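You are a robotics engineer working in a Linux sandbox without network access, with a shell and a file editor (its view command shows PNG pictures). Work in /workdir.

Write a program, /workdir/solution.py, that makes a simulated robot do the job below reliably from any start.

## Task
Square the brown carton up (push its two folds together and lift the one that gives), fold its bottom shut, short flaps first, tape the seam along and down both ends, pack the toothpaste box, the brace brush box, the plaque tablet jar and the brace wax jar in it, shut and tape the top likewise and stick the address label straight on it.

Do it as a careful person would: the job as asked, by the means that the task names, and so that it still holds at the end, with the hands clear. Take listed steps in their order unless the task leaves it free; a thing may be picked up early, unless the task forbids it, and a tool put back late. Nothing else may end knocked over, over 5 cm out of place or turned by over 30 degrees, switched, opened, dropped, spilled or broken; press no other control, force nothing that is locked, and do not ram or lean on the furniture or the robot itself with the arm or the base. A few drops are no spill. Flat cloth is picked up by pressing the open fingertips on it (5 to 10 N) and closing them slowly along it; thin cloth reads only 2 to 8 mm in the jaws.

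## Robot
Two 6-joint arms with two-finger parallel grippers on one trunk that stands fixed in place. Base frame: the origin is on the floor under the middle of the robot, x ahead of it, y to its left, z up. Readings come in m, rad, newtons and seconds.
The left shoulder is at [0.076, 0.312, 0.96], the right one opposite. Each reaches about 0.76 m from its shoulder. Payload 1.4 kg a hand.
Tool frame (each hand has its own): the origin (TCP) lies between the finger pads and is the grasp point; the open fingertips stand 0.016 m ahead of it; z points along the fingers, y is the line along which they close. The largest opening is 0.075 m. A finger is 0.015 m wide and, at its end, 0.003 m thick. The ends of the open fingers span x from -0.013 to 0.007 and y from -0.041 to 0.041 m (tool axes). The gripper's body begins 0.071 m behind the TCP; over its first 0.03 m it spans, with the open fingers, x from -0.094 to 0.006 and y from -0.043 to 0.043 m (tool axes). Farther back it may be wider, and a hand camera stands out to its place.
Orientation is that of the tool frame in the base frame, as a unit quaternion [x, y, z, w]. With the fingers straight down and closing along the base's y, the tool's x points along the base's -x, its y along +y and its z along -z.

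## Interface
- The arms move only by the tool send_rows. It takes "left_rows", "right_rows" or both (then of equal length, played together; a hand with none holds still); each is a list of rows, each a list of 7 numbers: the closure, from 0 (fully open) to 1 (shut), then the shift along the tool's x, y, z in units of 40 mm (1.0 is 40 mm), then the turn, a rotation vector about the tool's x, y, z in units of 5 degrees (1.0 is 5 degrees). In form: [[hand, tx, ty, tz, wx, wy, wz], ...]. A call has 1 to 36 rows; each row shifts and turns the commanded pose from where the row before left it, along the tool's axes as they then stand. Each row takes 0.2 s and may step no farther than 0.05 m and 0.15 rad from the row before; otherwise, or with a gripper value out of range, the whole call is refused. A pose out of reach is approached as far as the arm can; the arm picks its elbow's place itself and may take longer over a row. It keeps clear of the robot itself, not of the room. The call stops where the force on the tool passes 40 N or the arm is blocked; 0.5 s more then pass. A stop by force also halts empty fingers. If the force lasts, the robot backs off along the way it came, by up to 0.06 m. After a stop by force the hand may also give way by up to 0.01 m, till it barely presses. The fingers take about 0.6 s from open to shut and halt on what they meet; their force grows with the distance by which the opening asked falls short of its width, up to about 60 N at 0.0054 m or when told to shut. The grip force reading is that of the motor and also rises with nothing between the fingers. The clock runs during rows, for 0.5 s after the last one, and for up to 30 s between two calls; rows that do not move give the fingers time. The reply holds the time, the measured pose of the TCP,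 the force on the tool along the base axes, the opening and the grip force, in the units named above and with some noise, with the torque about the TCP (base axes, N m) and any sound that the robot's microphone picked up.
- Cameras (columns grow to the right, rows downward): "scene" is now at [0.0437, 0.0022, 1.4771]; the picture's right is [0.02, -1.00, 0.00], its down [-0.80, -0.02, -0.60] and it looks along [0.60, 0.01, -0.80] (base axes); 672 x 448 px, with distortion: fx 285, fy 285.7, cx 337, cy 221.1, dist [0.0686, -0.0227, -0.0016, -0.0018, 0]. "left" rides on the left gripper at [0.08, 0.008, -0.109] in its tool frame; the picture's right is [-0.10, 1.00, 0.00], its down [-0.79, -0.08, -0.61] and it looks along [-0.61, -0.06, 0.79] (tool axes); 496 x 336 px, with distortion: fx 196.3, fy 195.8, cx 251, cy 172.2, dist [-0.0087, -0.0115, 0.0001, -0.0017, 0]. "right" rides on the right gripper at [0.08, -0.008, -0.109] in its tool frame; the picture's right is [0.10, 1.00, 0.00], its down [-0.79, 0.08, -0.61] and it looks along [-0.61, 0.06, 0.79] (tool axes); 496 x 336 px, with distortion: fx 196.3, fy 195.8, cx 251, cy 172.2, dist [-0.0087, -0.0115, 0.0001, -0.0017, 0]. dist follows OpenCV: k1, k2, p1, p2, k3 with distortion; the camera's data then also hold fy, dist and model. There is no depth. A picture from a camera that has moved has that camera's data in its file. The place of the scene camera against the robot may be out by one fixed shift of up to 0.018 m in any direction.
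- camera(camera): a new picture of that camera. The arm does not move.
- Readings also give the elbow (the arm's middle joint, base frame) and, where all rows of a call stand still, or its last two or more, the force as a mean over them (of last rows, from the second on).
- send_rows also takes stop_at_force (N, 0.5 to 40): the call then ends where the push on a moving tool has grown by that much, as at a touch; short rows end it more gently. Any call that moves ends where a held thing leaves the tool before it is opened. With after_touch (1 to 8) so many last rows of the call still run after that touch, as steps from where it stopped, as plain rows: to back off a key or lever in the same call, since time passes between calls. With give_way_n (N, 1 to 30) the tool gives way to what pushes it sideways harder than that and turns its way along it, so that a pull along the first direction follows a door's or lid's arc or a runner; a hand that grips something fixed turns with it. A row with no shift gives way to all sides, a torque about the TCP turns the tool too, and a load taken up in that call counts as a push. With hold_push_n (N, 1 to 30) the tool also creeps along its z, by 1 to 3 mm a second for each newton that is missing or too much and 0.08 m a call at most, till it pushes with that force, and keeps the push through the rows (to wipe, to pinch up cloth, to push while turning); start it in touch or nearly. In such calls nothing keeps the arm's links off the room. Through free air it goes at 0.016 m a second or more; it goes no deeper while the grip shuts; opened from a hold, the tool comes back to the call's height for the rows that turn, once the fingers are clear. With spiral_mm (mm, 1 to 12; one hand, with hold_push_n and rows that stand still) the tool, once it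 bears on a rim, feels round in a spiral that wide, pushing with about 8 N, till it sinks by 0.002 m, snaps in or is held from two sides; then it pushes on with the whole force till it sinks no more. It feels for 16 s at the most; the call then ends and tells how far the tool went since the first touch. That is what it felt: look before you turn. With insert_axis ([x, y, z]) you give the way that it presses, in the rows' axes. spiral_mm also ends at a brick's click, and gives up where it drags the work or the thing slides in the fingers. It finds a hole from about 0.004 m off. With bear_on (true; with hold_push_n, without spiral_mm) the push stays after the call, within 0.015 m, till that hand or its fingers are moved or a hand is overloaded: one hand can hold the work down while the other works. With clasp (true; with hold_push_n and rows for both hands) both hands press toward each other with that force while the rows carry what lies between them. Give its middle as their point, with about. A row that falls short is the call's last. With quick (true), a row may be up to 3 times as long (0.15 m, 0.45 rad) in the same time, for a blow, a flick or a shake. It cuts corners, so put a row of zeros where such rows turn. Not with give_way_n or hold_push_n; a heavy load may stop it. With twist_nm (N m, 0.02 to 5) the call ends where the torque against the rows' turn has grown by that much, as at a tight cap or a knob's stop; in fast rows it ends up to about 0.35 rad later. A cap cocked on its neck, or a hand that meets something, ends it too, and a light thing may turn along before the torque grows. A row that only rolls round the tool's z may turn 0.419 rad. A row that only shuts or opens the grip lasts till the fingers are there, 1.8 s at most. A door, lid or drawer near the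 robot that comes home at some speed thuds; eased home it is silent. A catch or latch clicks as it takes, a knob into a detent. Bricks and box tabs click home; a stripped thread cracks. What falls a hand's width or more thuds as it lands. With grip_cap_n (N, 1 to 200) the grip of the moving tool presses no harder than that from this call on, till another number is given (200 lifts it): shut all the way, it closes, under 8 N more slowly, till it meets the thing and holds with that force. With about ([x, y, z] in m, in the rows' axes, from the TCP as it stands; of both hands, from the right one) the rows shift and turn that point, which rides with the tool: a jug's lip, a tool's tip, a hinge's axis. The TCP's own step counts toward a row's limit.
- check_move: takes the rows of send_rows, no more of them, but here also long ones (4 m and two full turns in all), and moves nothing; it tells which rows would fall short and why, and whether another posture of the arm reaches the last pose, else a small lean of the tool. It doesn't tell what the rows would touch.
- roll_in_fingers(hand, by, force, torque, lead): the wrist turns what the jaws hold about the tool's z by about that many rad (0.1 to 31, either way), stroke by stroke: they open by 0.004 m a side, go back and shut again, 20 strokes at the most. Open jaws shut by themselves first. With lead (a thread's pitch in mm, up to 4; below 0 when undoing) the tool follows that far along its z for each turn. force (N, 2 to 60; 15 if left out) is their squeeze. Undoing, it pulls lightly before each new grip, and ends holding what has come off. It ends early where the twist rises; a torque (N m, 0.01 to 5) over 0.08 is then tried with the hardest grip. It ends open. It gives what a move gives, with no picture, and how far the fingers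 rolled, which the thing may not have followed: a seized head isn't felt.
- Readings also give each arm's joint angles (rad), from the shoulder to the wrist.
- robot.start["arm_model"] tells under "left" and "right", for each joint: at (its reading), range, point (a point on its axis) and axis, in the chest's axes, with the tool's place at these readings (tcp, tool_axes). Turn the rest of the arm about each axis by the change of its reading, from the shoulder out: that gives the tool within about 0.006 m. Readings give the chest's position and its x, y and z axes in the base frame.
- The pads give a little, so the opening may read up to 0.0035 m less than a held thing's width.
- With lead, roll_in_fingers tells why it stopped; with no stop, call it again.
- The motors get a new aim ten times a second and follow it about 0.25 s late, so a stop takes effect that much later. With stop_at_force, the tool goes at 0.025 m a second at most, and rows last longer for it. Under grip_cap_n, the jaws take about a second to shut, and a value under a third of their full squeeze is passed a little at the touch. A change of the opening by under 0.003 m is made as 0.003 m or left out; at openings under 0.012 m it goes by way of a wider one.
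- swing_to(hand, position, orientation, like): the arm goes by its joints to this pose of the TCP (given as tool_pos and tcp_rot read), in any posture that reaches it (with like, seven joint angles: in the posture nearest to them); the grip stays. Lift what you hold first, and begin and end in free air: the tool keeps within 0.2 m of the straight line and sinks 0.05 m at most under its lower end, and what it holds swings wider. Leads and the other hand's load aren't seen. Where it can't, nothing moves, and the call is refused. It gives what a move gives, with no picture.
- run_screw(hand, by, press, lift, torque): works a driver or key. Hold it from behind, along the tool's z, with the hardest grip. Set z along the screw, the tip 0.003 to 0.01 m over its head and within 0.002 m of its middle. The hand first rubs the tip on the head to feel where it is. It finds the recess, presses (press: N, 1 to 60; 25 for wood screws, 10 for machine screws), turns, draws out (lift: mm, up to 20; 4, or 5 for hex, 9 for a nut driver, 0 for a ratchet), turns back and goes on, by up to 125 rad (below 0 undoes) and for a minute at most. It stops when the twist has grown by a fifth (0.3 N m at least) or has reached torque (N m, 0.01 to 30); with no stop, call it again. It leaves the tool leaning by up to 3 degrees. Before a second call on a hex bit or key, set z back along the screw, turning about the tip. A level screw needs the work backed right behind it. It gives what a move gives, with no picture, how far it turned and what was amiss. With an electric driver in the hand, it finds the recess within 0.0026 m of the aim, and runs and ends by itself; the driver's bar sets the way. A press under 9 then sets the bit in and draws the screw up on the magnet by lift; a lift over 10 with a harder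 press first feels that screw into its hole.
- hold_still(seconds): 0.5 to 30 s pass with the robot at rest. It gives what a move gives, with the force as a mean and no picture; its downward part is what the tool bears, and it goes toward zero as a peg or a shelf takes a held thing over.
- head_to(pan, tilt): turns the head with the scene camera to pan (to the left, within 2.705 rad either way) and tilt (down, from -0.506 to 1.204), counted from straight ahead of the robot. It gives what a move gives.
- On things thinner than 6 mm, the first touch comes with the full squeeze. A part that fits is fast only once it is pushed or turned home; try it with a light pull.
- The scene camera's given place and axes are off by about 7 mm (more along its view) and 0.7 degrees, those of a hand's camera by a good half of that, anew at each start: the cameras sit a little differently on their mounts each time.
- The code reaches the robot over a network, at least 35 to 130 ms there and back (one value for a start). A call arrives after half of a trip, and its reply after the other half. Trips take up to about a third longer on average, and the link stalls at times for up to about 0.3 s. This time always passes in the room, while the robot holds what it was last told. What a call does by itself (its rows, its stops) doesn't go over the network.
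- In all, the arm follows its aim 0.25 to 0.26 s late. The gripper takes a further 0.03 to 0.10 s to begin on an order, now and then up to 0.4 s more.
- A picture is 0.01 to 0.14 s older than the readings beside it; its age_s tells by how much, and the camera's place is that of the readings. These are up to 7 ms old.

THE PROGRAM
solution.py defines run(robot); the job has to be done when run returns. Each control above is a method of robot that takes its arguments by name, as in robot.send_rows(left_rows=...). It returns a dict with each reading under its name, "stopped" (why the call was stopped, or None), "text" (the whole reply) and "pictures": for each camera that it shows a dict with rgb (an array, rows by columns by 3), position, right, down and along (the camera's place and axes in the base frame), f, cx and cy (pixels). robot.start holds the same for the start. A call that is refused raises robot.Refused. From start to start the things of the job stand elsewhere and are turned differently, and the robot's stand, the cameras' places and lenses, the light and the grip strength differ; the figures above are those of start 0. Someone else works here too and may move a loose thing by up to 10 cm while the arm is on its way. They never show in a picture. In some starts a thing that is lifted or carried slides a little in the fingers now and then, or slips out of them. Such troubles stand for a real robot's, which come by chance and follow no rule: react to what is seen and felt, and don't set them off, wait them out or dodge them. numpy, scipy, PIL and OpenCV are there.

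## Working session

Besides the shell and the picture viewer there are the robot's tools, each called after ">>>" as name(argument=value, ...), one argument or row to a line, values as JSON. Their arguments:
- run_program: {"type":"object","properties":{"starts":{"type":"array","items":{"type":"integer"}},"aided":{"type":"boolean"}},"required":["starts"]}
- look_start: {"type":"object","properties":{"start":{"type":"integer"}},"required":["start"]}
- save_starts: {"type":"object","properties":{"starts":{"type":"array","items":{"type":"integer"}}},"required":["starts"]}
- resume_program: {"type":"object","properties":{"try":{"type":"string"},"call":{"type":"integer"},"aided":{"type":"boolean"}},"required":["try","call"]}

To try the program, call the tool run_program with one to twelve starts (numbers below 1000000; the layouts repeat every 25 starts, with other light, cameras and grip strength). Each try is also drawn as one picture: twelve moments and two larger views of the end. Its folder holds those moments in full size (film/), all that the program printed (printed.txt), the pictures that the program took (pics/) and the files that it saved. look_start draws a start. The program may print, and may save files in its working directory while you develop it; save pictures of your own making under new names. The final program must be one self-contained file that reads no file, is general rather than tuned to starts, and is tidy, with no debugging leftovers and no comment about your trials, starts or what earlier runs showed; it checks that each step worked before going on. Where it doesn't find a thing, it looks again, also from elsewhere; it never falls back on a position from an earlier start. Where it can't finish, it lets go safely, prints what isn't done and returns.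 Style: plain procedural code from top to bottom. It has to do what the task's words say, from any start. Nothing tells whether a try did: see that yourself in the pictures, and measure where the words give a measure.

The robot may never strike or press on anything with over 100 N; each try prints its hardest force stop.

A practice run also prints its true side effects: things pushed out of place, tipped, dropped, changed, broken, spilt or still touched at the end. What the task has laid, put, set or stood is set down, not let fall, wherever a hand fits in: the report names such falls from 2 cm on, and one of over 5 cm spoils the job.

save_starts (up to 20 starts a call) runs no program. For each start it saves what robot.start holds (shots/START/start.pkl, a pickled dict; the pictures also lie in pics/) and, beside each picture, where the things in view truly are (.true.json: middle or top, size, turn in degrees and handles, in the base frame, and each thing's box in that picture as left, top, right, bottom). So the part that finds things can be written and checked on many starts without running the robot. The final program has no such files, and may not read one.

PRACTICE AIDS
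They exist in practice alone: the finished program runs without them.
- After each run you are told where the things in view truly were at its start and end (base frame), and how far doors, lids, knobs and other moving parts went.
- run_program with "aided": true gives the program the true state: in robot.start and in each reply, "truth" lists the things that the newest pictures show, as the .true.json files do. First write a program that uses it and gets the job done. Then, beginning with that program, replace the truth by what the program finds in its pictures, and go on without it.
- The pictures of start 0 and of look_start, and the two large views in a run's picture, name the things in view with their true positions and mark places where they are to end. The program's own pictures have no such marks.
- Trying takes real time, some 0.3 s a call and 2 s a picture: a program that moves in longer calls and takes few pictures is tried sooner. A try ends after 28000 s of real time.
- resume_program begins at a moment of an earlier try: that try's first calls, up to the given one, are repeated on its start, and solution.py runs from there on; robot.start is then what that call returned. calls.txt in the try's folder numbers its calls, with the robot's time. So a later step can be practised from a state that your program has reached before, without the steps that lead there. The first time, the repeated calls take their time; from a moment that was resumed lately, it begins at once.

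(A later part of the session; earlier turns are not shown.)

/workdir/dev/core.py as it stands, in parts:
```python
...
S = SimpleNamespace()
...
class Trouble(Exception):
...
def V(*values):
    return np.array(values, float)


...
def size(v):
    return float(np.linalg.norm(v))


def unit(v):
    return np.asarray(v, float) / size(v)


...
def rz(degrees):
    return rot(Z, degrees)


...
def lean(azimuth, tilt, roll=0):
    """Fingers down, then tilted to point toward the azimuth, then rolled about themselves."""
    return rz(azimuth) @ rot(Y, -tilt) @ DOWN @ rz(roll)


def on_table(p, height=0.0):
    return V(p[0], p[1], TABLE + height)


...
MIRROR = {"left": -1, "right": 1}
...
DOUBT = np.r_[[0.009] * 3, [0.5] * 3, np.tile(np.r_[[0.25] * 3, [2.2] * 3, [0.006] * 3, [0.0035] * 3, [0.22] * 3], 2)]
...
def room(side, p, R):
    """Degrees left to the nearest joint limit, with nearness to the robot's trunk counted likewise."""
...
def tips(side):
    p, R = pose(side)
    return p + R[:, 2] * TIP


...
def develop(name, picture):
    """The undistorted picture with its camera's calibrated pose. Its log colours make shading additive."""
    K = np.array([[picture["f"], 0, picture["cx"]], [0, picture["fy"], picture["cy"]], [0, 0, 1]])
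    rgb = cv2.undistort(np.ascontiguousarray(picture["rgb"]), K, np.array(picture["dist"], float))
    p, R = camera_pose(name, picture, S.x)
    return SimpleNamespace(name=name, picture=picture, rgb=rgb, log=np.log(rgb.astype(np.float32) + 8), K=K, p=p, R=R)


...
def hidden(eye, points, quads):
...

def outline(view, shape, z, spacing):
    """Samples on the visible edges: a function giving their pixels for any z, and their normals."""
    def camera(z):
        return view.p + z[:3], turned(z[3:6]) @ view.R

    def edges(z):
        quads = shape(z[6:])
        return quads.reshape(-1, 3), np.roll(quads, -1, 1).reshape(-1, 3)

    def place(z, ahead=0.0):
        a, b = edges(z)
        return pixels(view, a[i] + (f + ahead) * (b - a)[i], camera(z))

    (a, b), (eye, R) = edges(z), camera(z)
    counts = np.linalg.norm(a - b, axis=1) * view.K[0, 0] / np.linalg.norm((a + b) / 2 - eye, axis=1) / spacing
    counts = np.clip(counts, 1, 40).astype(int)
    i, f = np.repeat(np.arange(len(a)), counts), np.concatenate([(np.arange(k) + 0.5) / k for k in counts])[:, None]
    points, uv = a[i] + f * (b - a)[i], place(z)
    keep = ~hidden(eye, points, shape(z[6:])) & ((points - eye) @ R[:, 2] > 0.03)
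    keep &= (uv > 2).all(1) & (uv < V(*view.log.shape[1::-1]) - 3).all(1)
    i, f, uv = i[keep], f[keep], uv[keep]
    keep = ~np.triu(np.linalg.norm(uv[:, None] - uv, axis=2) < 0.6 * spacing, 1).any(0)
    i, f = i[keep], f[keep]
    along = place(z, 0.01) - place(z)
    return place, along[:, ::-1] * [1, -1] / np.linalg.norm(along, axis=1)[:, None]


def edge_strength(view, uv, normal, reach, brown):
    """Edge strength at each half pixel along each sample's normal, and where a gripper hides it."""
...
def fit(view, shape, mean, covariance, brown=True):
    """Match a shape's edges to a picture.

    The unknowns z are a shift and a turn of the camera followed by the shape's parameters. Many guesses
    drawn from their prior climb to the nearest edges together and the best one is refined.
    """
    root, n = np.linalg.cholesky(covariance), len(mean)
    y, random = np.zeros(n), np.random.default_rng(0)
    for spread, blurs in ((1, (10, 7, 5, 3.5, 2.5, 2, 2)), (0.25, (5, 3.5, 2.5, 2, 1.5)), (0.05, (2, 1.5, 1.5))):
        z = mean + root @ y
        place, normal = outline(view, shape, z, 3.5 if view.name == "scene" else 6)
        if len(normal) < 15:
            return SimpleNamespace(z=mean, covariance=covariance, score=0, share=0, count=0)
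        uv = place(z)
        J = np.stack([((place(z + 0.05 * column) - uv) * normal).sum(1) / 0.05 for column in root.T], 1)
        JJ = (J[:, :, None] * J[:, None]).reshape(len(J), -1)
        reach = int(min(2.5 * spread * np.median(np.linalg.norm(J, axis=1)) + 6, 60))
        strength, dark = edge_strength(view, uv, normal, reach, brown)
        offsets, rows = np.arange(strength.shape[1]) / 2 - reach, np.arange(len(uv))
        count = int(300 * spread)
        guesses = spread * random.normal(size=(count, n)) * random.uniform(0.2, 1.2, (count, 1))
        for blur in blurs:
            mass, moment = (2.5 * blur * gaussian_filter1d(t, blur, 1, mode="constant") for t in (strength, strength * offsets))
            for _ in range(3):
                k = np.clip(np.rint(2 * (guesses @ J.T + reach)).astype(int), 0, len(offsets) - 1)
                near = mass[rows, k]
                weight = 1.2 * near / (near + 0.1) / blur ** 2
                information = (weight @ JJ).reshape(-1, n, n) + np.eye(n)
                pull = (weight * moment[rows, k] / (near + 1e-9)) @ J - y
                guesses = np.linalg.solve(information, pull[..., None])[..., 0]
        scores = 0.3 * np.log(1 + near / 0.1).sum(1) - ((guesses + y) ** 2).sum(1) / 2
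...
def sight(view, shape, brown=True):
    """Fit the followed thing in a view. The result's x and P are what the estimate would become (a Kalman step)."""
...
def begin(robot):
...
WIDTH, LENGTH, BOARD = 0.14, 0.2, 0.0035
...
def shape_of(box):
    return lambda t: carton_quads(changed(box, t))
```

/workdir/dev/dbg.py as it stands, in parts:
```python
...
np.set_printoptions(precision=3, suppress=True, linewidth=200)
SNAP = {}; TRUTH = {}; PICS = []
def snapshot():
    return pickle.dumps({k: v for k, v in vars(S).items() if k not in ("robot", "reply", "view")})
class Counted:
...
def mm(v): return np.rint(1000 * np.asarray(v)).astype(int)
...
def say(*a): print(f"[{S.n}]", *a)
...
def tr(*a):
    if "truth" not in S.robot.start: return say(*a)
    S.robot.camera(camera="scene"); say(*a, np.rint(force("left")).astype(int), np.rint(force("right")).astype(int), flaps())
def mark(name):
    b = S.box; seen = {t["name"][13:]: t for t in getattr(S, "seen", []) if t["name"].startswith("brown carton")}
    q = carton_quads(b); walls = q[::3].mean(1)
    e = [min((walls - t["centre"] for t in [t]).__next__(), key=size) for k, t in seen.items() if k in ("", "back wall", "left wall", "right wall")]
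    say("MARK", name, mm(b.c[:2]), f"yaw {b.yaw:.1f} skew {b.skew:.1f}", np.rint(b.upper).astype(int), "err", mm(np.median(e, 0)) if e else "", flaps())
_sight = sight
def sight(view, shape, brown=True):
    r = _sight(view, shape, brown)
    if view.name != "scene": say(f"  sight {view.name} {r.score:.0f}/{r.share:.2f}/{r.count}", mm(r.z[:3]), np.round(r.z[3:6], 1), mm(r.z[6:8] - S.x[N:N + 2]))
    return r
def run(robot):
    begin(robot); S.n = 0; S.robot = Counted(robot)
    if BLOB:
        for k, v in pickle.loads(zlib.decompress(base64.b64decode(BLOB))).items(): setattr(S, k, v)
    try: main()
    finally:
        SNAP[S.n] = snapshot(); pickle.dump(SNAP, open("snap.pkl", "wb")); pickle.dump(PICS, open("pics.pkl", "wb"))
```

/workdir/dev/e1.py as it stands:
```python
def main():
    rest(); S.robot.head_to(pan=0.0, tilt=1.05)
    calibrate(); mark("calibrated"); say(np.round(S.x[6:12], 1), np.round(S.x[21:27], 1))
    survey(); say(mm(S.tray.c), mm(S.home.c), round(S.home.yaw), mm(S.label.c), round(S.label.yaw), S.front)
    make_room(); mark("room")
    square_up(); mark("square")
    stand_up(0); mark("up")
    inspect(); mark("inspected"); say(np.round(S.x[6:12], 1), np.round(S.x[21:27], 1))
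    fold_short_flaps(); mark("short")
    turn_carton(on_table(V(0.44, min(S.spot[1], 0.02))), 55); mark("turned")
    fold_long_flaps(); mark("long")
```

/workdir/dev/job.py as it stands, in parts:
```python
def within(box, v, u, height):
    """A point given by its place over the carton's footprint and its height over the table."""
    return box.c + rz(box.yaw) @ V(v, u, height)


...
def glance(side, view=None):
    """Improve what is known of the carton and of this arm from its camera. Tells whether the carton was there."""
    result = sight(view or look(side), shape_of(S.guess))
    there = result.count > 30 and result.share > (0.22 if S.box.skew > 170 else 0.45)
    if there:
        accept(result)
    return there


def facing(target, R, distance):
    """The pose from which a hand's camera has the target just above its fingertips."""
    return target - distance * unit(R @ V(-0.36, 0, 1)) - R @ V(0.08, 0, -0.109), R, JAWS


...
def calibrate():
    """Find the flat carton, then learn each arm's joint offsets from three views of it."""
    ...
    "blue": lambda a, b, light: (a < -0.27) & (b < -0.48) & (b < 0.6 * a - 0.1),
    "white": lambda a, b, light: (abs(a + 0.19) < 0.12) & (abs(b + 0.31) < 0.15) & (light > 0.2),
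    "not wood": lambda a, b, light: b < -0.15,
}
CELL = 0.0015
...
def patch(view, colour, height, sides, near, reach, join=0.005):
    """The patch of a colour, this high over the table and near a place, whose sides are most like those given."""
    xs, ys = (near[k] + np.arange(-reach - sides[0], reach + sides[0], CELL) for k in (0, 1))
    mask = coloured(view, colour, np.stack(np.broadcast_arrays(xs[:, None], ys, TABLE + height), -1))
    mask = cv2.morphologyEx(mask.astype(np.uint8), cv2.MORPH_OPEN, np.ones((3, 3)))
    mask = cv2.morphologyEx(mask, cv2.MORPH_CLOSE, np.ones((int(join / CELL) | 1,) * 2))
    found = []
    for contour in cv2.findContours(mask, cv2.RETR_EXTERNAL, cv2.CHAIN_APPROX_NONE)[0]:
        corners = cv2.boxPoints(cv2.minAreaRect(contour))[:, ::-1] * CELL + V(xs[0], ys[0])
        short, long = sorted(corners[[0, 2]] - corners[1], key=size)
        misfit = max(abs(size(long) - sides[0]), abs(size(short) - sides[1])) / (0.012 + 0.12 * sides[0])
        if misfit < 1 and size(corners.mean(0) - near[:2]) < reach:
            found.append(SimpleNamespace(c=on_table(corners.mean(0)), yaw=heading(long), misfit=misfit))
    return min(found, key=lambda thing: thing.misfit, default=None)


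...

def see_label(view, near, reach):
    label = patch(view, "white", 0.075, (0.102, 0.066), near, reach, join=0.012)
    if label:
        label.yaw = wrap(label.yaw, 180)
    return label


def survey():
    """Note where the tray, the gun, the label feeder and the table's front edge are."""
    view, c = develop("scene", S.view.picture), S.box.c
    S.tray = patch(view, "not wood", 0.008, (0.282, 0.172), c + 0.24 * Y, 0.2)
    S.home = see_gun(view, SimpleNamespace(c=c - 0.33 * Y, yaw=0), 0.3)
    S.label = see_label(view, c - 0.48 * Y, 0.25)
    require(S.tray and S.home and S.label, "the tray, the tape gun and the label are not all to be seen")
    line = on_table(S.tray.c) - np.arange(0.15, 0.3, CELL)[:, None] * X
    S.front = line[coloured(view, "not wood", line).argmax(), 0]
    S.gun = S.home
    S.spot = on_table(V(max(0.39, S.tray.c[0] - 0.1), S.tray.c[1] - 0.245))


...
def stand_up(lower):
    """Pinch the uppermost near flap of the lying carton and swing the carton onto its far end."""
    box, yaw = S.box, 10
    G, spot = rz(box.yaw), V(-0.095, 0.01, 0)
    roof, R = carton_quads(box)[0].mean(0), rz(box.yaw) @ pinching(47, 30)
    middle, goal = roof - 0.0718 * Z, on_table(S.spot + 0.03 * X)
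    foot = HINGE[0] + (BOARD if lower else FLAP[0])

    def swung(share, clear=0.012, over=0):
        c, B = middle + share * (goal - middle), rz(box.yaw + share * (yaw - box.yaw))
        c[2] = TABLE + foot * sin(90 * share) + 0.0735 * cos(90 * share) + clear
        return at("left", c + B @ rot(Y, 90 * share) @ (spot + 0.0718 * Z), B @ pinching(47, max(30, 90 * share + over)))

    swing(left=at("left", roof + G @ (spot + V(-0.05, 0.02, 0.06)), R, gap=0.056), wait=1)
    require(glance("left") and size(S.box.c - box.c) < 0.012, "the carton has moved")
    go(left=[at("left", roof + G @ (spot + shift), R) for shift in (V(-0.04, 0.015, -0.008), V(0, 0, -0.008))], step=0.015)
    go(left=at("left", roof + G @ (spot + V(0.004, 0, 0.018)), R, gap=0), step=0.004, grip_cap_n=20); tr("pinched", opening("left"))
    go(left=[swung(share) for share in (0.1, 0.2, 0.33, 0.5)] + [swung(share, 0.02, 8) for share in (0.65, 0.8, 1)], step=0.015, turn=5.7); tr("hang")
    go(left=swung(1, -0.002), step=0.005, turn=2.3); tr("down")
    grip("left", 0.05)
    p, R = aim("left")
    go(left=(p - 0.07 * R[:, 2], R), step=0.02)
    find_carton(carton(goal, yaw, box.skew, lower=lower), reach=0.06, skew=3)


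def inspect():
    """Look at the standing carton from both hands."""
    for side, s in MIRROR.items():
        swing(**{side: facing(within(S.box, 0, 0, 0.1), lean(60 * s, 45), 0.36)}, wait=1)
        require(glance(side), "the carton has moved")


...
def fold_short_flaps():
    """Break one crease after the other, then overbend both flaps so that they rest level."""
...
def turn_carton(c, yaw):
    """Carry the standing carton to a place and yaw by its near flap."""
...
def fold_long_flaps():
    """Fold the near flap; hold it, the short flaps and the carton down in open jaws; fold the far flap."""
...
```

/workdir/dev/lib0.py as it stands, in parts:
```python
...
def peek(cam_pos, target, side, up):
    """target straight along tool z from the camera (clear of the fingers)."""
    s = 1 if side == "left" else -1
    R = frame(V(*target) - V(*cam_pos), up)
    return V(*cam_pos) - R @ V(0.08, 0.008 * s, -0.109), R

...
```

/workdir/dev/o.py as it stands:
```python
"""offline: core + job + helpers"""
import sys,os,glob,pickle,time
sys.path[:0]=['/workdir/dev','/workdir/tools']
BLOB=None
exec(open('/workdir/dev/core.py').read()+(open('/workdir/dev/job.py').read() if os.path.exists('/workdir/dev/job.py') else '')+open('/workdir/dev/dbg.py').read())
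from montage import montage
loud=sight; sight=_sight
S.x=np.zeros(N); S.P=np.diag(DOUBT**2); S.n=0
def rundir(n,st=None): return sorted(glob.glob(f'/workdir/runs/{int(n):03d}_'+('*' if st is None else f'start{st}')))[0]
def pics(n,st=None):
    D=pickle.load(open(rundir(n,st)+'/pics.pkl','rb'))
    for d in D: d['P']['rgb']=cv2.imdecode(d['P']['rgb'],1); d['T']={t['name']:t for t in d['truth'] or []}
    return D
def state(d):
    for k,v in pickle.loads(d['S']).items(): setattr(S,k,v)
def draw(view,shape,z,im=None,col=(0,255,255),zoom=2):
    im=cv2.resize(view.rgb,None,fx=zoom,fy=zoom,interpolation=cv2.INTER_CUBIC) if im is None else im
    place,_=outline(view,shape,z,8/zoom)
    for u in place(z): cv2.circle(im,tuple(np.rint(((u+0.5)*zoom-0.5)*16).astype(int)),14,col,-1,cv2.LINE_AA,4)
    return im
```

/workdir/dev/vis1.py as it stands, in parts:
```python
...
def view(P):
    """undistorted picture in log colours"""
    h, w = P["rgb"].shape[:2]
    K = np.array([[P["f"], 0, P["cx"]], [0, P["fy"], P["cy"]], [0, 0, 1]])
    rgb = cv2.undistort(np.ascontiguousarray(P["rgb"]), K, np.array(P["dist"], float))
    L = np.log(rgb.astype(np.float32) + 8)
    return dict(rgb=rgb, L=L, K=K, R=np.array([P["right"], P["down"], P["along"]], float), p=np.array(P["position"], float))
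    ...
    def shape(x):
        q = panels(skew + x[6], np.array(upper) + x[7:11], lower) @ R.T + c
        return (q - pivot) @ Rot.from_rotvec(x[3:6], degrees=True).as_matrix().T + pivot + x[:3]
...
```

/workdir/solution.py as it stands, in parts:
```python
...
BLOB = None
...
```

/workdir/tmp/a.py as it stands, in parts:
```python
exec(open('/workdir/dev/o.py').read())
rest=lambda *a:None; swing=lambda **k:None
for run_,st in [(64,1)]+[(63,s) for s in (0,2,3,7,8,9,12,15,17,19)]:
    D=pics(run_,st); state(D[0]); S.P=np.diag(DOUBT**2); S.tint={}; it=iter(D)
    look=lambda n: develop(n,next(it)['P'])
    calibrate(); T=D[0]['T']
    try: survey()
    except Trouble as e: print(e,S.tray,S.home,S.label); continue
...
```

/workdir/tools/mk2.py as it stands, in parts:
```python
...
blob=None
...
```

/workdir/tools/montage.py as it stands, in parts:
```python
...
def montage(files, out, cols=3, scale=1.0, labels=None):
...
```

```bash
cd /workdir; python3 - <<'E'
s=open('dev/job.py').read()
s=s.replace('''    "white": lambda a, b, light: (abs(a + 0.19) < 0.12) & (abs(b + 0.31) < 0.15) & (light > 0.2),
''','''    "dark": lambda a, b, light: (b < -0.25) & (a > -0.5) & (light < -0.25),
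''')
s=s.replace('''    mask = cv2.morphologyEx(mask.astype(np.uint8), cv2.MORPH_OPEN, np.ones((3, 3)))
    mask = cv2.morphologyEx(mask, cv2.MORPH_CLOSE, np.ones((int(join / CELL) | 1,) * 2))
''','''    mask = mask.astype(np.uint8)
    for operation, width in ((cv2.MORPH_OPEN, 0.004), (cv2.MORPH_CLOSE, join), (cv2.MORPH_OPEN, sides[1] / 4)):
        mask = cv2.morphologyEx(mask, operation, cv2.getStructuringElement(cv2.MORPH_ELLIPSE, (int(width / CELL) | 1,) * 2))
''')
a=s.index('def see_label'); b=s.index('def survey')
s=s[:a]+s[b:]
s=s.replace('S.label = see_label(view, c - 0.48 * Y, 0.25)','S.feeder = patch(view, "dark", 0.0375, (0.16, 0.155), c - 0.48 * Y, 0.25, join=0.09)')
s=s.replace('S.home and S.label, "the tray, the tape gun and the label are','S.home and S.feeder, "the tray, the tape gun and the label feeder are')
open('dev/job.py','w').write(s)
E
sed -i "s/S.label/S.feeder/g; s/e(S.feeder.c,'address label')/e(S.feeder.c,'address label',(0,0.032,0))/" tmp/a.py; sed -i 's/mm(S.label.c), round(S.label.yaw)/mm(S.feeder.c)/' dev/e1.py; python3 tmp/a.py | grep -v scene
```

```text
1 [-4  5] [-3  6] [1 7] [ 3 -4] -0.203 mis 0.1 0.3 0.1
0 [2 2] [3 3] [6 3] [ 7 -4] -0.201 mis 0.1 0.4 0.2
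2 [-10  -2] [-11  -1] [-4 -3] [ -2 -13] -0.200 mis 0.0 0.3 0.3
3 [-9 -1] [-7  0] [-5  1] [-5 -4] -0.200 mis 0.1 0.3 0.3
the tray, the tape gun and the label feeder are not all to be seen None namespace(c=array([ 0.458, -0.227,  0.74 ]), yaw=4.514002442830503, misfit=0.39855407185287495) namespace(c=array([ 0.465, -0.381,  0.74 ]), yaw=-87.51045185302159, misfit=0.37362586561285127)
8 [0 9] [-2 10] [ 9 11] [13  4] -0.200 mis 0.1 0.3 0.2
9 [6 2] [5 3] [12  4] [16 -7] -0.198 mis 0.1 0.3 0.3
12 [3 5] [3 6] [9 5] [12 -5] -0.201 mis 0.1 0.3 0.3
the tray, the tape gun and the label feeder are not all to be seen None namespace(c=array([ 0.429, -0.339,  0.74 ]), yaw=4.763651658893465, misfit=0.38390031025472854) namespace(c=array([ 0.467, -0.498,  0.74 ]), yaw=-90.0, misfit=0.3044870419379992)
the tray, the tape gun and the label feeder are not all to be seen namespace(c=array([0.468, 0.189, 0.74 ]), yaw=0.0, misfit=0.1636118736982768) namespace(c=array([ 0.392, -0.389,  0.74 ]), yaw=0.0, misfit=0.3218885740326539) None
19 [ 2 -2] [-1 -2] [10 -4] [ 13 -11] -0.197 mis 0.1 0.3 0.4
```

```bash
cd /workdir; python3 - <<'E'
s=open('dev/job.py').read()
s=s.replace('''    for operation, width in ((cv2.MORPH_OPEN, 0.004), (cv2.MORPH_CLOSE, join), (cv2.MORPH_OPEN, sides[1] / 4)):
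        mask = cv2.morphologyEx(mask, operation, cv2.getStructuringElement(cv2.MORPH_ELLIPSE, (int(width / CELL) | 1,) * 2))
    found = []
    for contour in cv2.findContours(mask, cv2.RETR_EXTERNAL, cv2.CHAIN_APPROX_NONE)[0]:
''','''    for operation, width in ((cv2.MORPH_OPEN, 0.004), (cv2.MORPH_CLOSE, join), (cv2.MORPH_OPEN, sides[1] / 4)):
        mask = cv2.morphologyEx(mask, operation, cv2.getStructuringElement(cv2.MORPH_ELLIPSE, (int(width / CELL) | 1,) * 2))
        contours = cv2.findContours(mask, cv2.RETR_EXTERNAL, cv2.CHAIN_APPROX_NONE)[0]
        cv2.drawContours(mask, contours, -1, 1, cv2.FILLED)
    found = []; MASKS.append(mask)
    for contour in contours:
''')
open('dev/job.py','w').write(s)
s=open('dev/dbg.py').read().replace("PICS = []","PICS = []; MASKS = []"); open('dev/dbg.py','w').write(s)
E
cat >> tmp/a.py <<'E'
montage([np.repeat(255*m[::-1,::-1,None],3,2) for m in MASKS[2::3]],'tmp/m.png',6,0.45)
E
python3 tmp/a.py | grep -v scene
```

```text
1 [-4  5] [-3  6] [1 7] [ 3 -4] -0.203 mis 0.1 0.3 0.1
0 [2 2] [3 3] [6 3] [ 7 -4] -0.201 mis 0.1 0.4 0.2
2 [-10  -2] [-11  -1] [-4 -3] [ -2 -13] -0.200 mis 0.0 0.3 0.3
3 [-9 -1] [-7  0] [-5  1] [-5 -4] -0.200 mis 0.1 0.3 0.3
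7 [-5  4] [-8  4] None [ 6 -2] -0.201 mis 0.1 0.4 0.4
8 [0 9] [-2 10] [ 9 11] [13  4] -0.200 mis 0.1 0.3 0.2
9 [6 2] [5 2] [12  4] [16 -7] -0.198 mis 0.1 0.3 0.3
12 [3 5] [3 6] [9 5] [12 -5] -0.201 mis 0.1 0.3 0.3
15 [-2 -3] [-4 -2] [2 1] [  4 -10] -0.198 mis 0.0 0.4 0.3
the tray, the tape gun and the label feeder are not all to be seen namespace(c=array([0.468, 0.189, 0.74 ]), yaw=0.0, misfit=0.16361252383619973) namespace(c=array([ 0.392, -0.389,  0.74 ]), yaw=0.0, misfit=0.3218885740326539) None
19 [ 2 -2] [-1 -2] [10 -4] [ 13 -11] -0.197 mis 0.1 0.3 0.4
```

View /workdir/tmp/m.png

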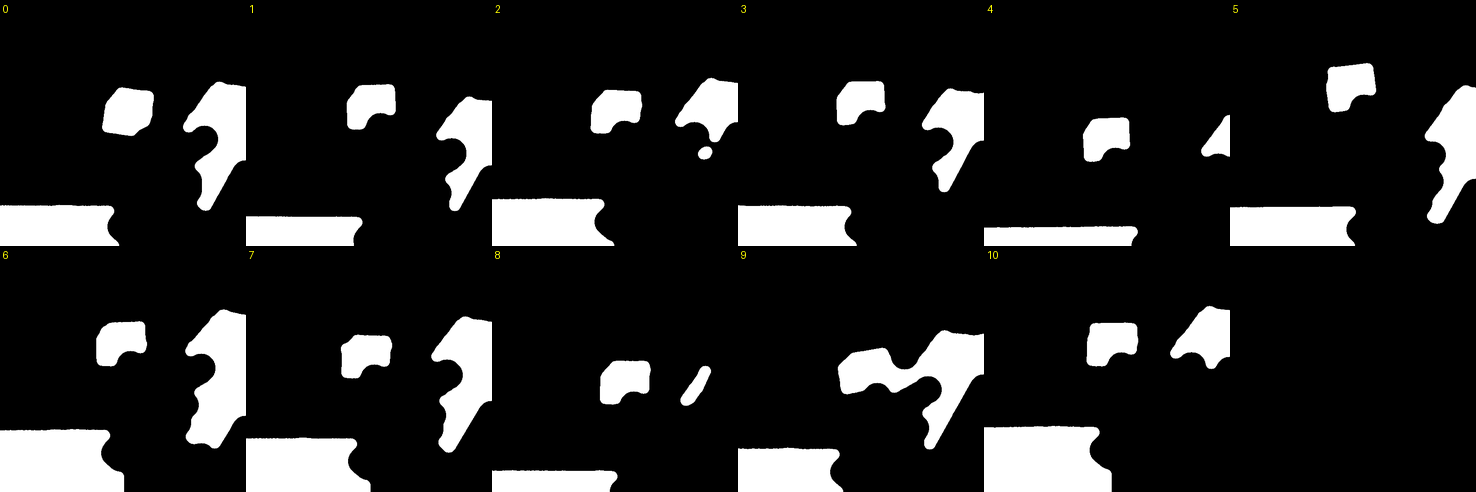

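```bash
cd /workdir; sed -i 's/0.25, join=0.09)/0.25, join=0.012)/; s/(cv2.MORPH_OPEN, sides\[1\] \/ 4))/(cv2.MORPH_OPEN, min(sides[1] \/ 4, 0.018)))/' dev/job.py; python3 tmp/a.py | grep -v scene; sed -i 's/; MASKS.append(mask)//' dev/job.py; python3 tools/mk2.py dev/e1.py
```

```text
1 [-4  5] [-3  6] [1 7] [ 3 -3] -0.203 mis 0.1 0.3 0.1
0 [2 2] [3 3] [6 3] [ 7 -4] -0.201 mis 0.1 0.4 0.2
2 [-10  -2] [-11  -1] [-4 -3] [ -2 -13] -0.200 mis 0.0 0.3 0.3
3 [-9 -1] [-6  0] [-5  1] [-5 -5] -0.201 mis 0.1 0.3 0.3
7 [-5  4] [-8  4] None [ 7 -3] -0.201 mis 0.1 0.4 0.4
8 [0 9] [-2 10] [ 9 11] [13  4] -0.200 mis 0.1 0.3 0.2
9 [6 2] [5 2] [12  4] [16 -7] -0.198 mis 0.1 0.3 0.3
12 [3 5] [3 6] [9 5] [11 -6] -0.201 mis 0.1 0.3 0.3
15 [-2 -3] [-4 -2] [2 1] [  4 -10] -0.198 mis 0.0 0.4 0.3
17 [ 6 -2] [ 8 -1] [ 9 -2] [13 -9] -0.203 mis 0.2 0.3 0.7
19 [ 2 -2] [-1 -3] [10 -4] [ 13 -11] -0.197 mis 0.1 0.3 0.4
```

>>> run_program(
  starts=[1],
  aided=true,
)

```text
start 1: the program crashed; ended at 157 s after 86 calls; force stops 0; side effects: none; picture: runs/065_start1/film.png
truly, at the start (base frame, m): brown carton middle [0.454, 0.01, 0.742], turned -90.0 degrees; toothpaste box middle [0.559, 0.249, 0.759], turned -91.0 degrees; brown carton inside top [0.409, 0.01, 0.813], turned -90.0 degrees; brace brush box middle [0.476, 0.251, 0.755], turned -91.0 degrees; plaque tablet jar middle [0.382, 0.292, 0.764], turned -91.0 degrees; brace wax jar middle [0.381, 0.214, 0.76], turned -91.0 degrees; address label middle [0.452, -0.475, 0.815], turned -99.0 degrees; folded teal t-shirt middle [0.444, 0.482, 0.792], turned -90.0 degrees; folded teal t-shirt middle [0.445, 0.483, 0.771], turned -89.0 degrees; label feeder middle [0.483, -0.479, 0.777], turned -99.0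 degrees; folded teal t-shirt middle [0.449, 0.476, 0.75], turned -91.0 degrees; red tape gun middle [0.463, -0.299, 0.769], turned 2.0 degrees; brown carton back bottom flap middle [0.368, -0.13, 0.751], turned to 0.0 degrees (shut 90.0, open 0.0); white goods tray middle [0.461, 0.251, 0.745], turned -91.0 degrees; brown carton back wall middle [0.454, -0.13, 0.751], turned to 178.0 degrees (shut 90.0, open 0.0)
truly, at the end (base frame, m): brown carton middle [0.339, 0.017, 0.861], turned -80.0 degrees; toothpaste box middle [0.559, 0.249, 0.759], turned -91.0 degrees; brown carton inside top [0.41, 0.03, 0.906], turned -80.0 degrees; brace brush box middle [0.476, 0.251, 0.755], turned -91.0 degrees; plaque tablet jar middle [0.382, 0.292, 0.764], turned -91.0 degrees; brace wax jar middle [0.381, 0.214, 0.76], turned -91.0 degrees; address label middle [0.452, -0.475, 0.815], turned -99.0 degrees; brown carton left bottom flap middle [0.393, 0.115, 0.944], turned to 0.0 degrees (shut 90.0, open 0.0); brown carton left wall middle [0.393, 0.115, 0.861], turned to 77.9 degrees (shut 90.0, open 0.0); brown carton front bottom flap middle [0.34, 0.017, 0.948], turned to 0.1 degrees (shut 90.0, open 0.0); brown carton left top flap middle [0.393, 0.115, 0.779], turned to 0.7 degrees (shut 90.0, open 0.0); brown carton back bottom flap middle [0.483, 0.013, 0.948], turned to -0.0 degrees (shut 90.0, open 0.0); brown carton front top flap middle [0.34, 0.017, 0.775], turned to 1.4 degrees (shut 90.0, open 0.0); brown carton back wall middle [0.483, 0.013, 0.861], turned to 102.1 degrees (shut 90.0, open 0.0); white goods tray middle [0.461, 0.251, 0.745], turned -91.0 degrees; brown carton right bottom flap middle [0.429, -0.085, 0.944], turned to -0.0 degrees (shut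 90.0, open 0.0)
truly, parts that move: brown carton back bottom flap turns from 90 (shut) to 0 (open) degrees: 0 at the start, -1.7 to 0.3 on the way, -0 at the end; brown carton back wall turns from 90 (shut) to 0 (open) degrees: 178 at the start, 45 to 178 on the way, 102.1 at the end; brown carton left bottom flap turns from 90 (shut) to 0 (open) degrees: 0 at the start, 0 to 0 on the way, 0 at the end; brown carton front bottom flap turns from 90 (shut) to 0 (open) degrees: 0 at the start, 0 to 0.1 on the way, 0.1 at the end; brown carton left wall turns from 90 (shut) to 0 (open) degrees: 2 at the start, 2 to 135 on the way, 77.9 at the end; brown carton left top flap turns from 90 (shut) to 0 (open) degrees: 0 at the start, 0 to 0.7 on the way, 0.7 at the end; brown carton front top flap turns from 90 (shut) to 0 (open) degrees: 0 at the start, 0 to 1.4 on the way, 1.4 at the end; brown carton back top flap turns from 90 (shut) to 0 (open) degrees: 0 at the start, 0 to 0.3 on the way, 0.3 at the end
.3 0.1 0.4] [0 0]
[17]   sight right 39/0.41/70 [ 0 -1  2] [-0.3 -0.2 -0.5] [0 0]
[17] MARK calibrated [456  15] yaw -0.6 skew 178.0 [0 0 0 0] err [1 5 0]  |[454  10 742] -90 0
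[17] [ 0.   0.1  0.1  2.5  2.8 -2.3] [-0.   0.1  0.1  1.6 -1.6 -1.8]
[17] [464 257 740] [ 377 -314  740] 3 [ 490 -484  740] 0.2612912650634871
[28]   scene ['44/52', '44/52', '43/52', '42/50', '39/47'] 0.64
[38]   scene ['47/55', '47/54', '48/56', '47/55', '43/51'] 0.72
[48]   scene ['46/53', '46/54', '46/53', '46/54', '40/47'] 0.67
[48] MARK room [399  16] yaw 3.6 skew 178.0 [0 0 0 0] err [2 7 0]  |[397   9 742] -86 0
[53] table [-38 114  -6] [ -38 -264    0] [ 1 -1 15] [1 1 0] LW=2 |[397   9 742] -86 0
[56] 2 [-38 112  -6] [ -37 -244   -2] [-1  1 14] [-1 -9  1] LW=2 |[398  16 742] -87 0
[59] 10 [ -37 -239   19] [-1 10 14] [  2 -18   0] LW=2 |[398  16 747] -87 3
[61] 20 [ -34 -237   40] [-1  9 13] [  1 -18   0] LW=2 |[399  17 754] -87 7
[63] 45 [ -35 -206   92] [ 1  4 14] [ 0 -8  4] LW=44 |[398  15 742] -87 0
[65] 95 [ -38 -102  135] [-1  2  6] [ 0 -5  7] LW=93 |[398  13 743] -88 1
[68] 139 [-35   1  96] [2 0 0] [ 0 -2  7] LW=135 |[396  22 742] -87 0
[71]   scene ['34/53', '7/27', '30/49', '10/31', '28/47'] 0.59
[71] MARK square [398  20] yaw 2.8 skew 97.0 [ 1 -4  0  0] err [2 0 0] LW=79 |[396  22 742] -87 0
[73]   sight left 19/0.49/49 [ 4  0 -2] [ 0.4  0.8 -0.3] [-2  1]
[76] pinched 0.029 [ 0 -1  1] [ 1 -1  0] LW=79 |[394  23 747] -87 3
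[78] hang [-2  0 -1] [0 0 0] BBF=-2 LW=78 |[337  16 893] -80 97
[80] down [ 1 -1  4] [ 1 -1  0] LW=78 |[344  18 866] -80 92
[84]   scene ['44/75', '43/74', '41/72', '38/68', '38/69'] 0.62
[84] MARK up [411  19] yaw 10.4 skew 100.7 [-3 -2  3  1] err [0 4 0] LW=78 |[339  17 861] -80 90
[86]   sight left 25/0.33/50 [0 0 1] [-0.4  0.8  0.4] [-1  0]
Traceback (most recent call last):
  File "solution.py", line 1053, in run
    try: main()
         ~~~~^^
  File "solution.py", line 1063, in main
    inspect(); mark("inspected"); say(np.round(S.x[6:12], 1), np.round(S.x[21:27], 1))
    ~~~~~~~^^
  File "solution.py", line 870, in inspect
    require(glance(side), "the carton has moved")
    ~~~~~~~^^^^^^^^^^^^^^^^^^^^^^^^^^^^^^^^^^^^^^
  File "solution.py", line 27, in require
    raise Trouble(what)
<run_path>.Trouble: the carton has moved
```

```bash
cd /workdir; cat >> dev/o.py <<'E'
def refit(d,zoom=1,crop=None):
    state(d); v=develop(d['name'],d['P']); r=sight(v,shape_of(S.guess)); im=cv2.resize(v.rgb,None,fx=zoom,fy=zoom,interpolation=cv2.INTER_CUBIC)
    place,normal=outline(v,shape_of(S.guess),r.z,6 if d['name']!='scene' else 3.5); uv=place(r.z); e,dark=edge_strength(v,uv,normal,6,True)
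    m=2.5*1.5*gaussian_filter1d(e,1.5,1,mode='constant')[:,12]
    for u,a,k in zip(uv,m,dark[:,12]): cv2.circle(im,tuple(np.rint(((u+0.5)*zoom-0.5)*16).astype(int)),16,(0,0,255) if k else (0,255,0) if a>0.12 else (255,255,0) if a>0.05 else (255,0,0),-1,cv2.LINE_AA,4)
    print(d['n'],d['name'],f'{r.score:.0f}/{r.share:.2f}/{r.count}',mm(r.z[:3]),np.round(r.z[3:6],1),np.round(r.z[6:]*[1e3,1e3,1,1,1,1,1,1],1))
    return im if crop is None else im[crop[1]*zoom:crop[3]*zoom,crop[0]*zoom:crop[2]*zoom]
E
cat > tmp/a.py <<'E'
exec(open('/workdir/dev/o.py').read())
D=pics(65,1); L=[d for d in D if d['name']=='left'][-2:]
montage([refit(d,2)[:520,100:900] for d in L],'tmp/m.png',2,1)
E
python3 tmp/a.py
```

```text
73 left 19/0.49/49 [ 4  0 -2] [ 0.4  0.8 -0.3] [-3.7  4.9 -0.2 -0.8  3.1 -4.3 -1.5  2.2]
86 left 25/0.33/50 [0 0 1] [-0.4  0.8  0.4] [-9.9  7.5  0.3  3.6 -2.8 -1.9  2.   0.7]
```

View /workdir/tmp/m.png

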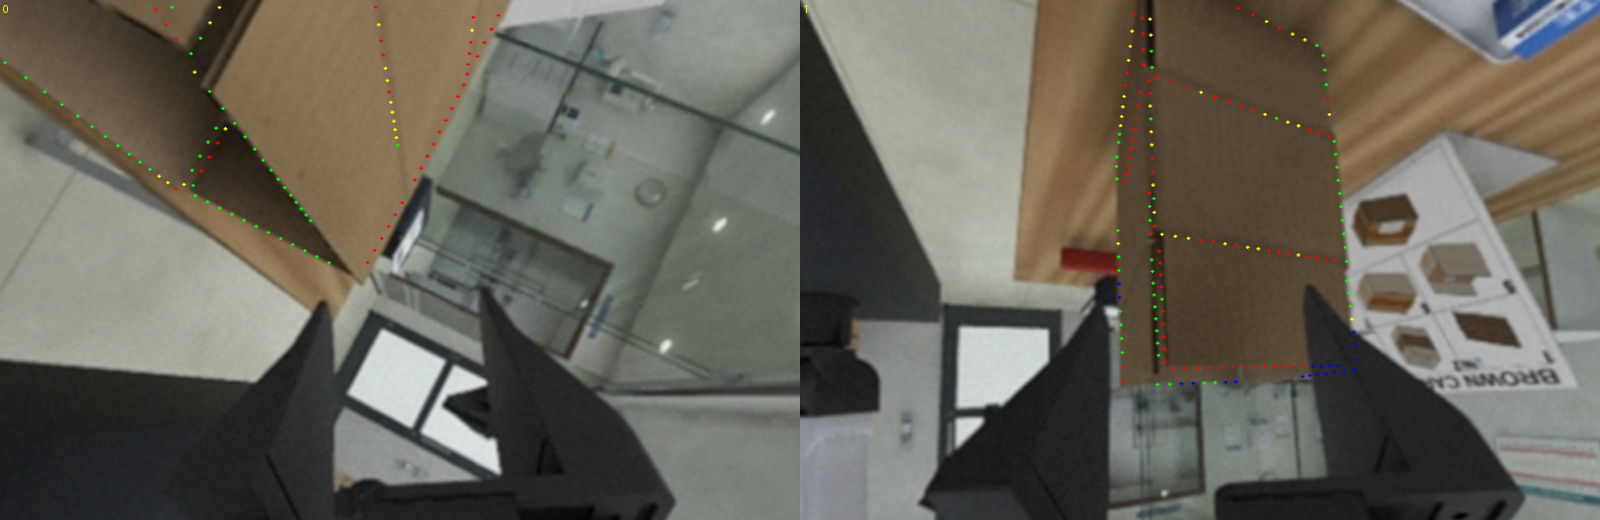

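```bash
cd /workdir; python3 - <<'E'
s=open('dev/core.py').read()
s=s.replace('''def outline(view, shape, z, spacing):''','''def outline(view, shape, z, spacing, thickness):''')
s=s.replace('''        quads = shape(z[6:])
        return quads.reshape(-1, 3), np.roll(quads, -1, 1).reshape(-1, 3)
''','''        quads = shape(z[6:]) + nearer
        return quads.reshape(-1, 3), np.roll(quads, -1, 1).reshape(-1, 3)
''')
s=s.replace('''    (a, b), (eye, R) = edges(z), camera(z)
''','''    (eye, R), quads = camera(z), shape(z[6:])
    normals = np.array([unit(np.cross(quad[1] - quad[0], quad[3] - quad[0])) for quad in quads])
    nearer = (normals * np.sign(((eye - quads[:, 0]) * normals).sum(1))[:, None] * thickness / 2)[:, None]
    a, b = edges(z)
''').replace("keep = ~hidden(eye, points, shape(z[6:]))","keep = ~hidden(eye, points, quads)")
s=s.replace('''outline(view, shape, z, 3.5 if view.name == "scene" else 6)''','''outline(view, shape, z, 3.5 if view.name == "scene" else 6, BOARD * brown)''')
open('dev/core.py','w').write(s)
s=open('dev/o.py').read().replace("z,8/zoom)","z,8/zoom,BOARD)").replace("else 3.5); uv","else 3.5,BOARD); uv"); open('dev/o.py','w').write(s)
s=open('dev/job.py').read()
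s=s.replace("result.share > (0.22 if S.box.skew > 170 else 0.45)","result.share > 0.24")
s=s.replace("facing(within(S.box, 0, 0, 0.1), lean(60 * s, 45), 0.36)","facing(within(S.box, 0, 0, 0.12), lean(50 * s, 25), 0.33)")
s=s.replace("step=0.004, grip_cap_n=20); tr(","step=0.004, grip_cap_n=20, wait=3); tr(")
open('dev/job.py','w').write(s)
E
cat > tmp/a.py <<'E'
exec(open('/workdir/dev/o.py').read())
D=pics(65,1); L=[d for d in D if d['name']=='left'][-2:]
for d in L: refit(d)
rest=lambda *a:None; swing=lambda **k:None; say=lambda *a:None; out=[]
def sight(v,s,b=True):
    r=_sight(v,s,b); out.append((v.name,r.score,r.share,size(r.z[:3])*1000,size(r.z[3:6]))); return r
for run_,st in [(64,1)]+[(63,s) for s in (0,2,3,7,8,9,12,15,17,19)]:
    D=pics(run_,st); state(D[0]); S.P=np.diag(DOUBT**2); S.tint={}; it=iter(D)
    look=lambda n: develop(n,next(it)['P']); calibrate()
A=np.array([o[1:] for o in out if o[0]!='scene']).reshape(-1,3,4); print(A.mean(0))
S.x=np.zeros(N)
for x,y in ((0.42,0),(0.49,0.09),(0.42,-0.05)):
  print([round(room(side,*facing(V(x,y,0.86),lean(50*s,25),0.33)[:2])) for side,s in MIRROR.items()])
E
python3 tmp/a.py; sed -i 's/BOARD \* brown)/0 * brown)/' dev/core.py; python3 tmp/a.py | head -5;  sed -i 's/ 0 \* brown)/ BOARD * brown)/' dev/core.py
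```

```text
73 left 18/0.55/51 [ 4  0 -2] [ 0.4  0.9 -0.3] [-3.8  5.4 -0.2 -0.8  3.9 -4.2 -2.6  1.4]
86 left 25/0.25/42 [-1  0  0] [-0.2  0.6  0.2] [-9.2  7.4  0.3  3.6 -2.9 -1.9  2.2  0.7]
[[32.896  0.391  9.105  3.126]
 [30.869  0.331  2.504  0.393]
 [29.561  0.368  1.976  0.396]]
[26, 26]
[22, 16]
[25, 25]
73 left 19/0.49/49 [ 4  0 -2] [ 0.4  0.8 -0.3] [-3.7  4.9 -0.2 -0.8  3.1 -4.3 -1.5  2.2]
86 left 25/0.33/50 [0 0 1] [-0.4  0.8  0.4] [-9.9  7.5  0.3  3.6 -2.8 -1.9  2.   0.7]
[[32.638  0.397  9.127  3.171]
 [30.362  0.349  2.707  0.402]
 [28.982  0.379  1.939  0.424]]
```

```bash
cd /workdir; python3 - <<'E'
s=open('dev/core.py').read()
s=s.replace("spacing, thickness):","spacing):").replace("shape(z[6:]) + nearer","shape(z[6:])")
a=s.index("    (eye, R), quads = camera(z), shape(z[6:])"); b=s.index("    counts = np.linalg.norm(a - b")
s=s[:a]+"    (a, b), (eye, R) = edges(z), camera(z)\n"+s[b:]
s=s.replace("hidden(eye, points, quads)\x20&","hidden(eye, points, shape(z[6:])) &").replace(", BOARD * brown)",")")
open('dev/core.py','w').write(s)
s=open('dev/o.py').read().replace(",BOARD)",")"); open('dev/o.py','w').write(s)
E
grep -n "hidden(" dev/core.py
cat > dev/e1.py <<'E'
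def main():
    inspect(); mark("inspected"); say(np.round(S.x[6:12], 1), np.round(S.x[21:27], 1))
    fold_short_flaps(); mark("short")
    turn_carton(on_table(V(0.44, min(S.spot[1], 0.02))), 55); mark("turned")
    fold_long_flaps(); mark("long")
E
python3 tools/mk2.py dev/e1.py 65 84
```

```text
325:def hidden(eye, points, quads):
353:    keep = ~hidden(eye, points, shape(z[6:])) & ((points - eye) @ R[:, 2] > 0.03)
resume runs/065_start1 84
```

>>> resume_program(
  try="runs/065_start1",
  call=84,
  aided=true,
)

```text
start 1: the program crashed; ended at 152 s after 0 calls; force stops 0; side effects: none; picture: runs/066_start1/film.png
truly, at the start (base frame, m): brown carton middle [0.454, 0.01, 0.742], turned -90.0 degrees; toothpaste box middle [0.559, 0.249, 0.759], turned -91.0 degrees; brown carton inside top [0.409, 0.01, 0.813], turned -90.0 degrees; brace brush box middle [0.476, 0.251, 0.755], turned -91.0 degrees; plaque tablet jar middle [0.382, 0.292, 0.764], turned -91.0 degrees; brace wax jar middle [0.381, 0.214, 0.76], turned -91.0 degrees; address label middle [0.452, -0.475, 0.815], turned -99.0 degrees; folded teal t-shirt middle [0.444, 0.482, 0.792], turned -90.0 degrees; folded teal t-shirt middle [0.445, 0.483, 0.771], turned -89.0 degrees; label feeder middle [0.483, -0.479, 0.777], turned -99.0 degrees; folded teal t-shirt middle [0.449, 0.476, 0.75], turned -91.0 degrees; red tape gun middle [0.463, -0.299, 0.769], turned 2.0 degrees; brown carton back bottom flap middle [0.368, -0.13, 0.751], turned to 0.0 degrees (shut 90.0, open 0.0); white goods tray middle [0.461, 0.251, 0.745], turned -91.0 degrees; brown carton back wall middle [0.454, -0.13, 0.751], turned to 178.0 degrees (shut 90.0, open 0.0)
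truly, at the end (base frame, m): brown carton middle [0.339, 0.017, 0.861], turned -80.0 degrees; toothpaste box middle [0.559, 0.249, 0.759], turned -91.0 degrees; brown carton inside top [0.41, 0.03, 0.906], turned -80.0 degrees; brace brush box middle [0.476, 0.251, 0.755], turned -91.0 degrees; plaque tablet jar middle [0.382, 0.292, 0.764], turned -91.0 degrees; brace wax jar middle [0.381, 0.214, 0.76], turned -91.0 degrees; address label middle [0.452, -0.475, 0.815], turned -99.0 degrees; folded teal t-shirt middle [0.444, 0.482, 0.792], turned -90.0 degrees; folded teal t-shirt middle [0.445, 0.483, 0.771], turned -89.0 degrees; folded teal t-shirt middle [0.449, 0.476, 0.75], turned -91.0 degrees; label feeder middle [0.483, -0.479, 0.777], turned -99.0 degrees; brown carton left bottom flap middle [0.393, 0.115, 0.944], turned to 0.0 degrees (shut 90.0, open 0.0); white goods tray middle [0.461, 0.251, 0.745], turned -91.0 degrees; brown carton left wall middle [0.393, 0.115, 0.861], turned to 77.9 degrees (shut 90.0, open 0.0); red tape gun middle [0.484, -0.299, 0.769], turned 2.0 degrees; brown carton right bottom flap middle [0.429, -0.085, 0.944], turned to -0.0 degrees (shut 90.0, open 0.0)
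truly, parts that move: brown carton back bottom flap turns from 90 (shut) to 0 (open) degrees: 0 at the start, -1.7 to 0.3 on the way, -0 at the end; brown carton back wall turns from 90 (shut) to 0 (open) degrees: 178 at the start, 45 to 178 on the way, 102.1 at the end; brown carton left bottom flap turns from 90 (shut) to 0 (open) degrees: 0 at the start, 0 to 0 on the way, 0 at the end; brown carton front bottom flap turns from 90 (shut) to 0 (open) degrees: 0 at the start, 0 to 0.1 on the way, 0.1 at the end; brown carton left wall turns from 90 (shut) to 0 (open) degrees: 2 at the start, 2 to 135 on the way, 77.9 at the end; brown carton left top flap turns from 90 (shut) to 0 (open) degrees: 0 at the start, 0 to 0.7 on the way, 0.7 at the end; brown carton front top flap turns from 90 (shut) to 0 (open) degrees: 0 at the start, 0 to 1.4 on the way, 1.4 at the end; brown carton back top flap turns from 90 (shut) to 0 (open) degrees: 0 at the start, 0 to 0.3 on the way, 0.3 at the end
Traceback (most recent call last):
  File "solution.py", line 1050, in run
    begin(robot); S.n = 0; S.robot = Counted(robot)
    ~~~~~^^^^^^^
  File "solution.py", line 454, in begin
    (p, R), picture = S.aim[side], robot.start["pictures"][side]
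                                   ~~~~~~~~~~~~~~~~~~~~~~~^^^^^^
KeyError: 'left'
```

```bash
cd /workdir; python3 - <<'E'
s=open('dev/dbg.py').read()
s=s.replace('''    begin(robot); S.n = 0; S.robot = Counted(robot)
    if BLOB:
        for k, v in pickle.loads(zlib.decompress(base64.b64decode(BLOB))).items(): setattr(S, k, v)
''','''    if BLOB:
        for k, v in pickle.loads(zlib.decompress(base64.b64decode(BLOB))).items(): setattr(S, k, v)
        S.reply = getattr(S, "reply", robot.start)
    else: begin(robot)
    S.n = 0; S.robot = Counted(robot)
''')
s=s.replace('''    return pickle.dumps({k: v for k, v in vars(S).items() if k not in ("robot", "reply", "view")})''','''    d = {k: v for k, v in vars(S).items() if k not in ("robot", "view", "seen")}
    d["reply"] = {k: v for k, v in S.reply.items() if k.startswith(("left", "right", "text"))}
    return pickle.dumps(d)''')
s=s.replace('''    try: main()
''','''    try: main()
    except Exception as e:
        import traceback; print("FAILED", repr(e), [f"{f.name}:{f.lineno}" for f in traceback.extract_tb(e.__traceback__)][1:])
''')
s+='''def peek(side):
    """true minus calibrated reading of the tips, by the hand camera"""
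    v = look(side); b = S.box; prior = np.diag(np.r_[[0.006] * 3, [2] * 3, [1e-4] * 2, 0.01, 2, [25] * 4] ** 2)
    t = {k["name"][13:]: k for k in S.seen if k["name"].startswith("brown carton")}
    r = fit(v, shape_of(b), np.zeros(14), prior); d = r.z[:3] + np.cross(np.radians(r.z[3:6]), tips(side) - v.p)
    say("  peek", side, f"{r.share:.2f}/{r.count}", mm(rz(b.yaw).T @ d), np.round(r.z[3:6], 1), np.rint(r.z[9:]))
'''
open('dev/dbg.py','w').write(s)
E
python3 tools/mk2.py dev/e1.py 65 84
```

```text
resume runs/065_start1 84
```

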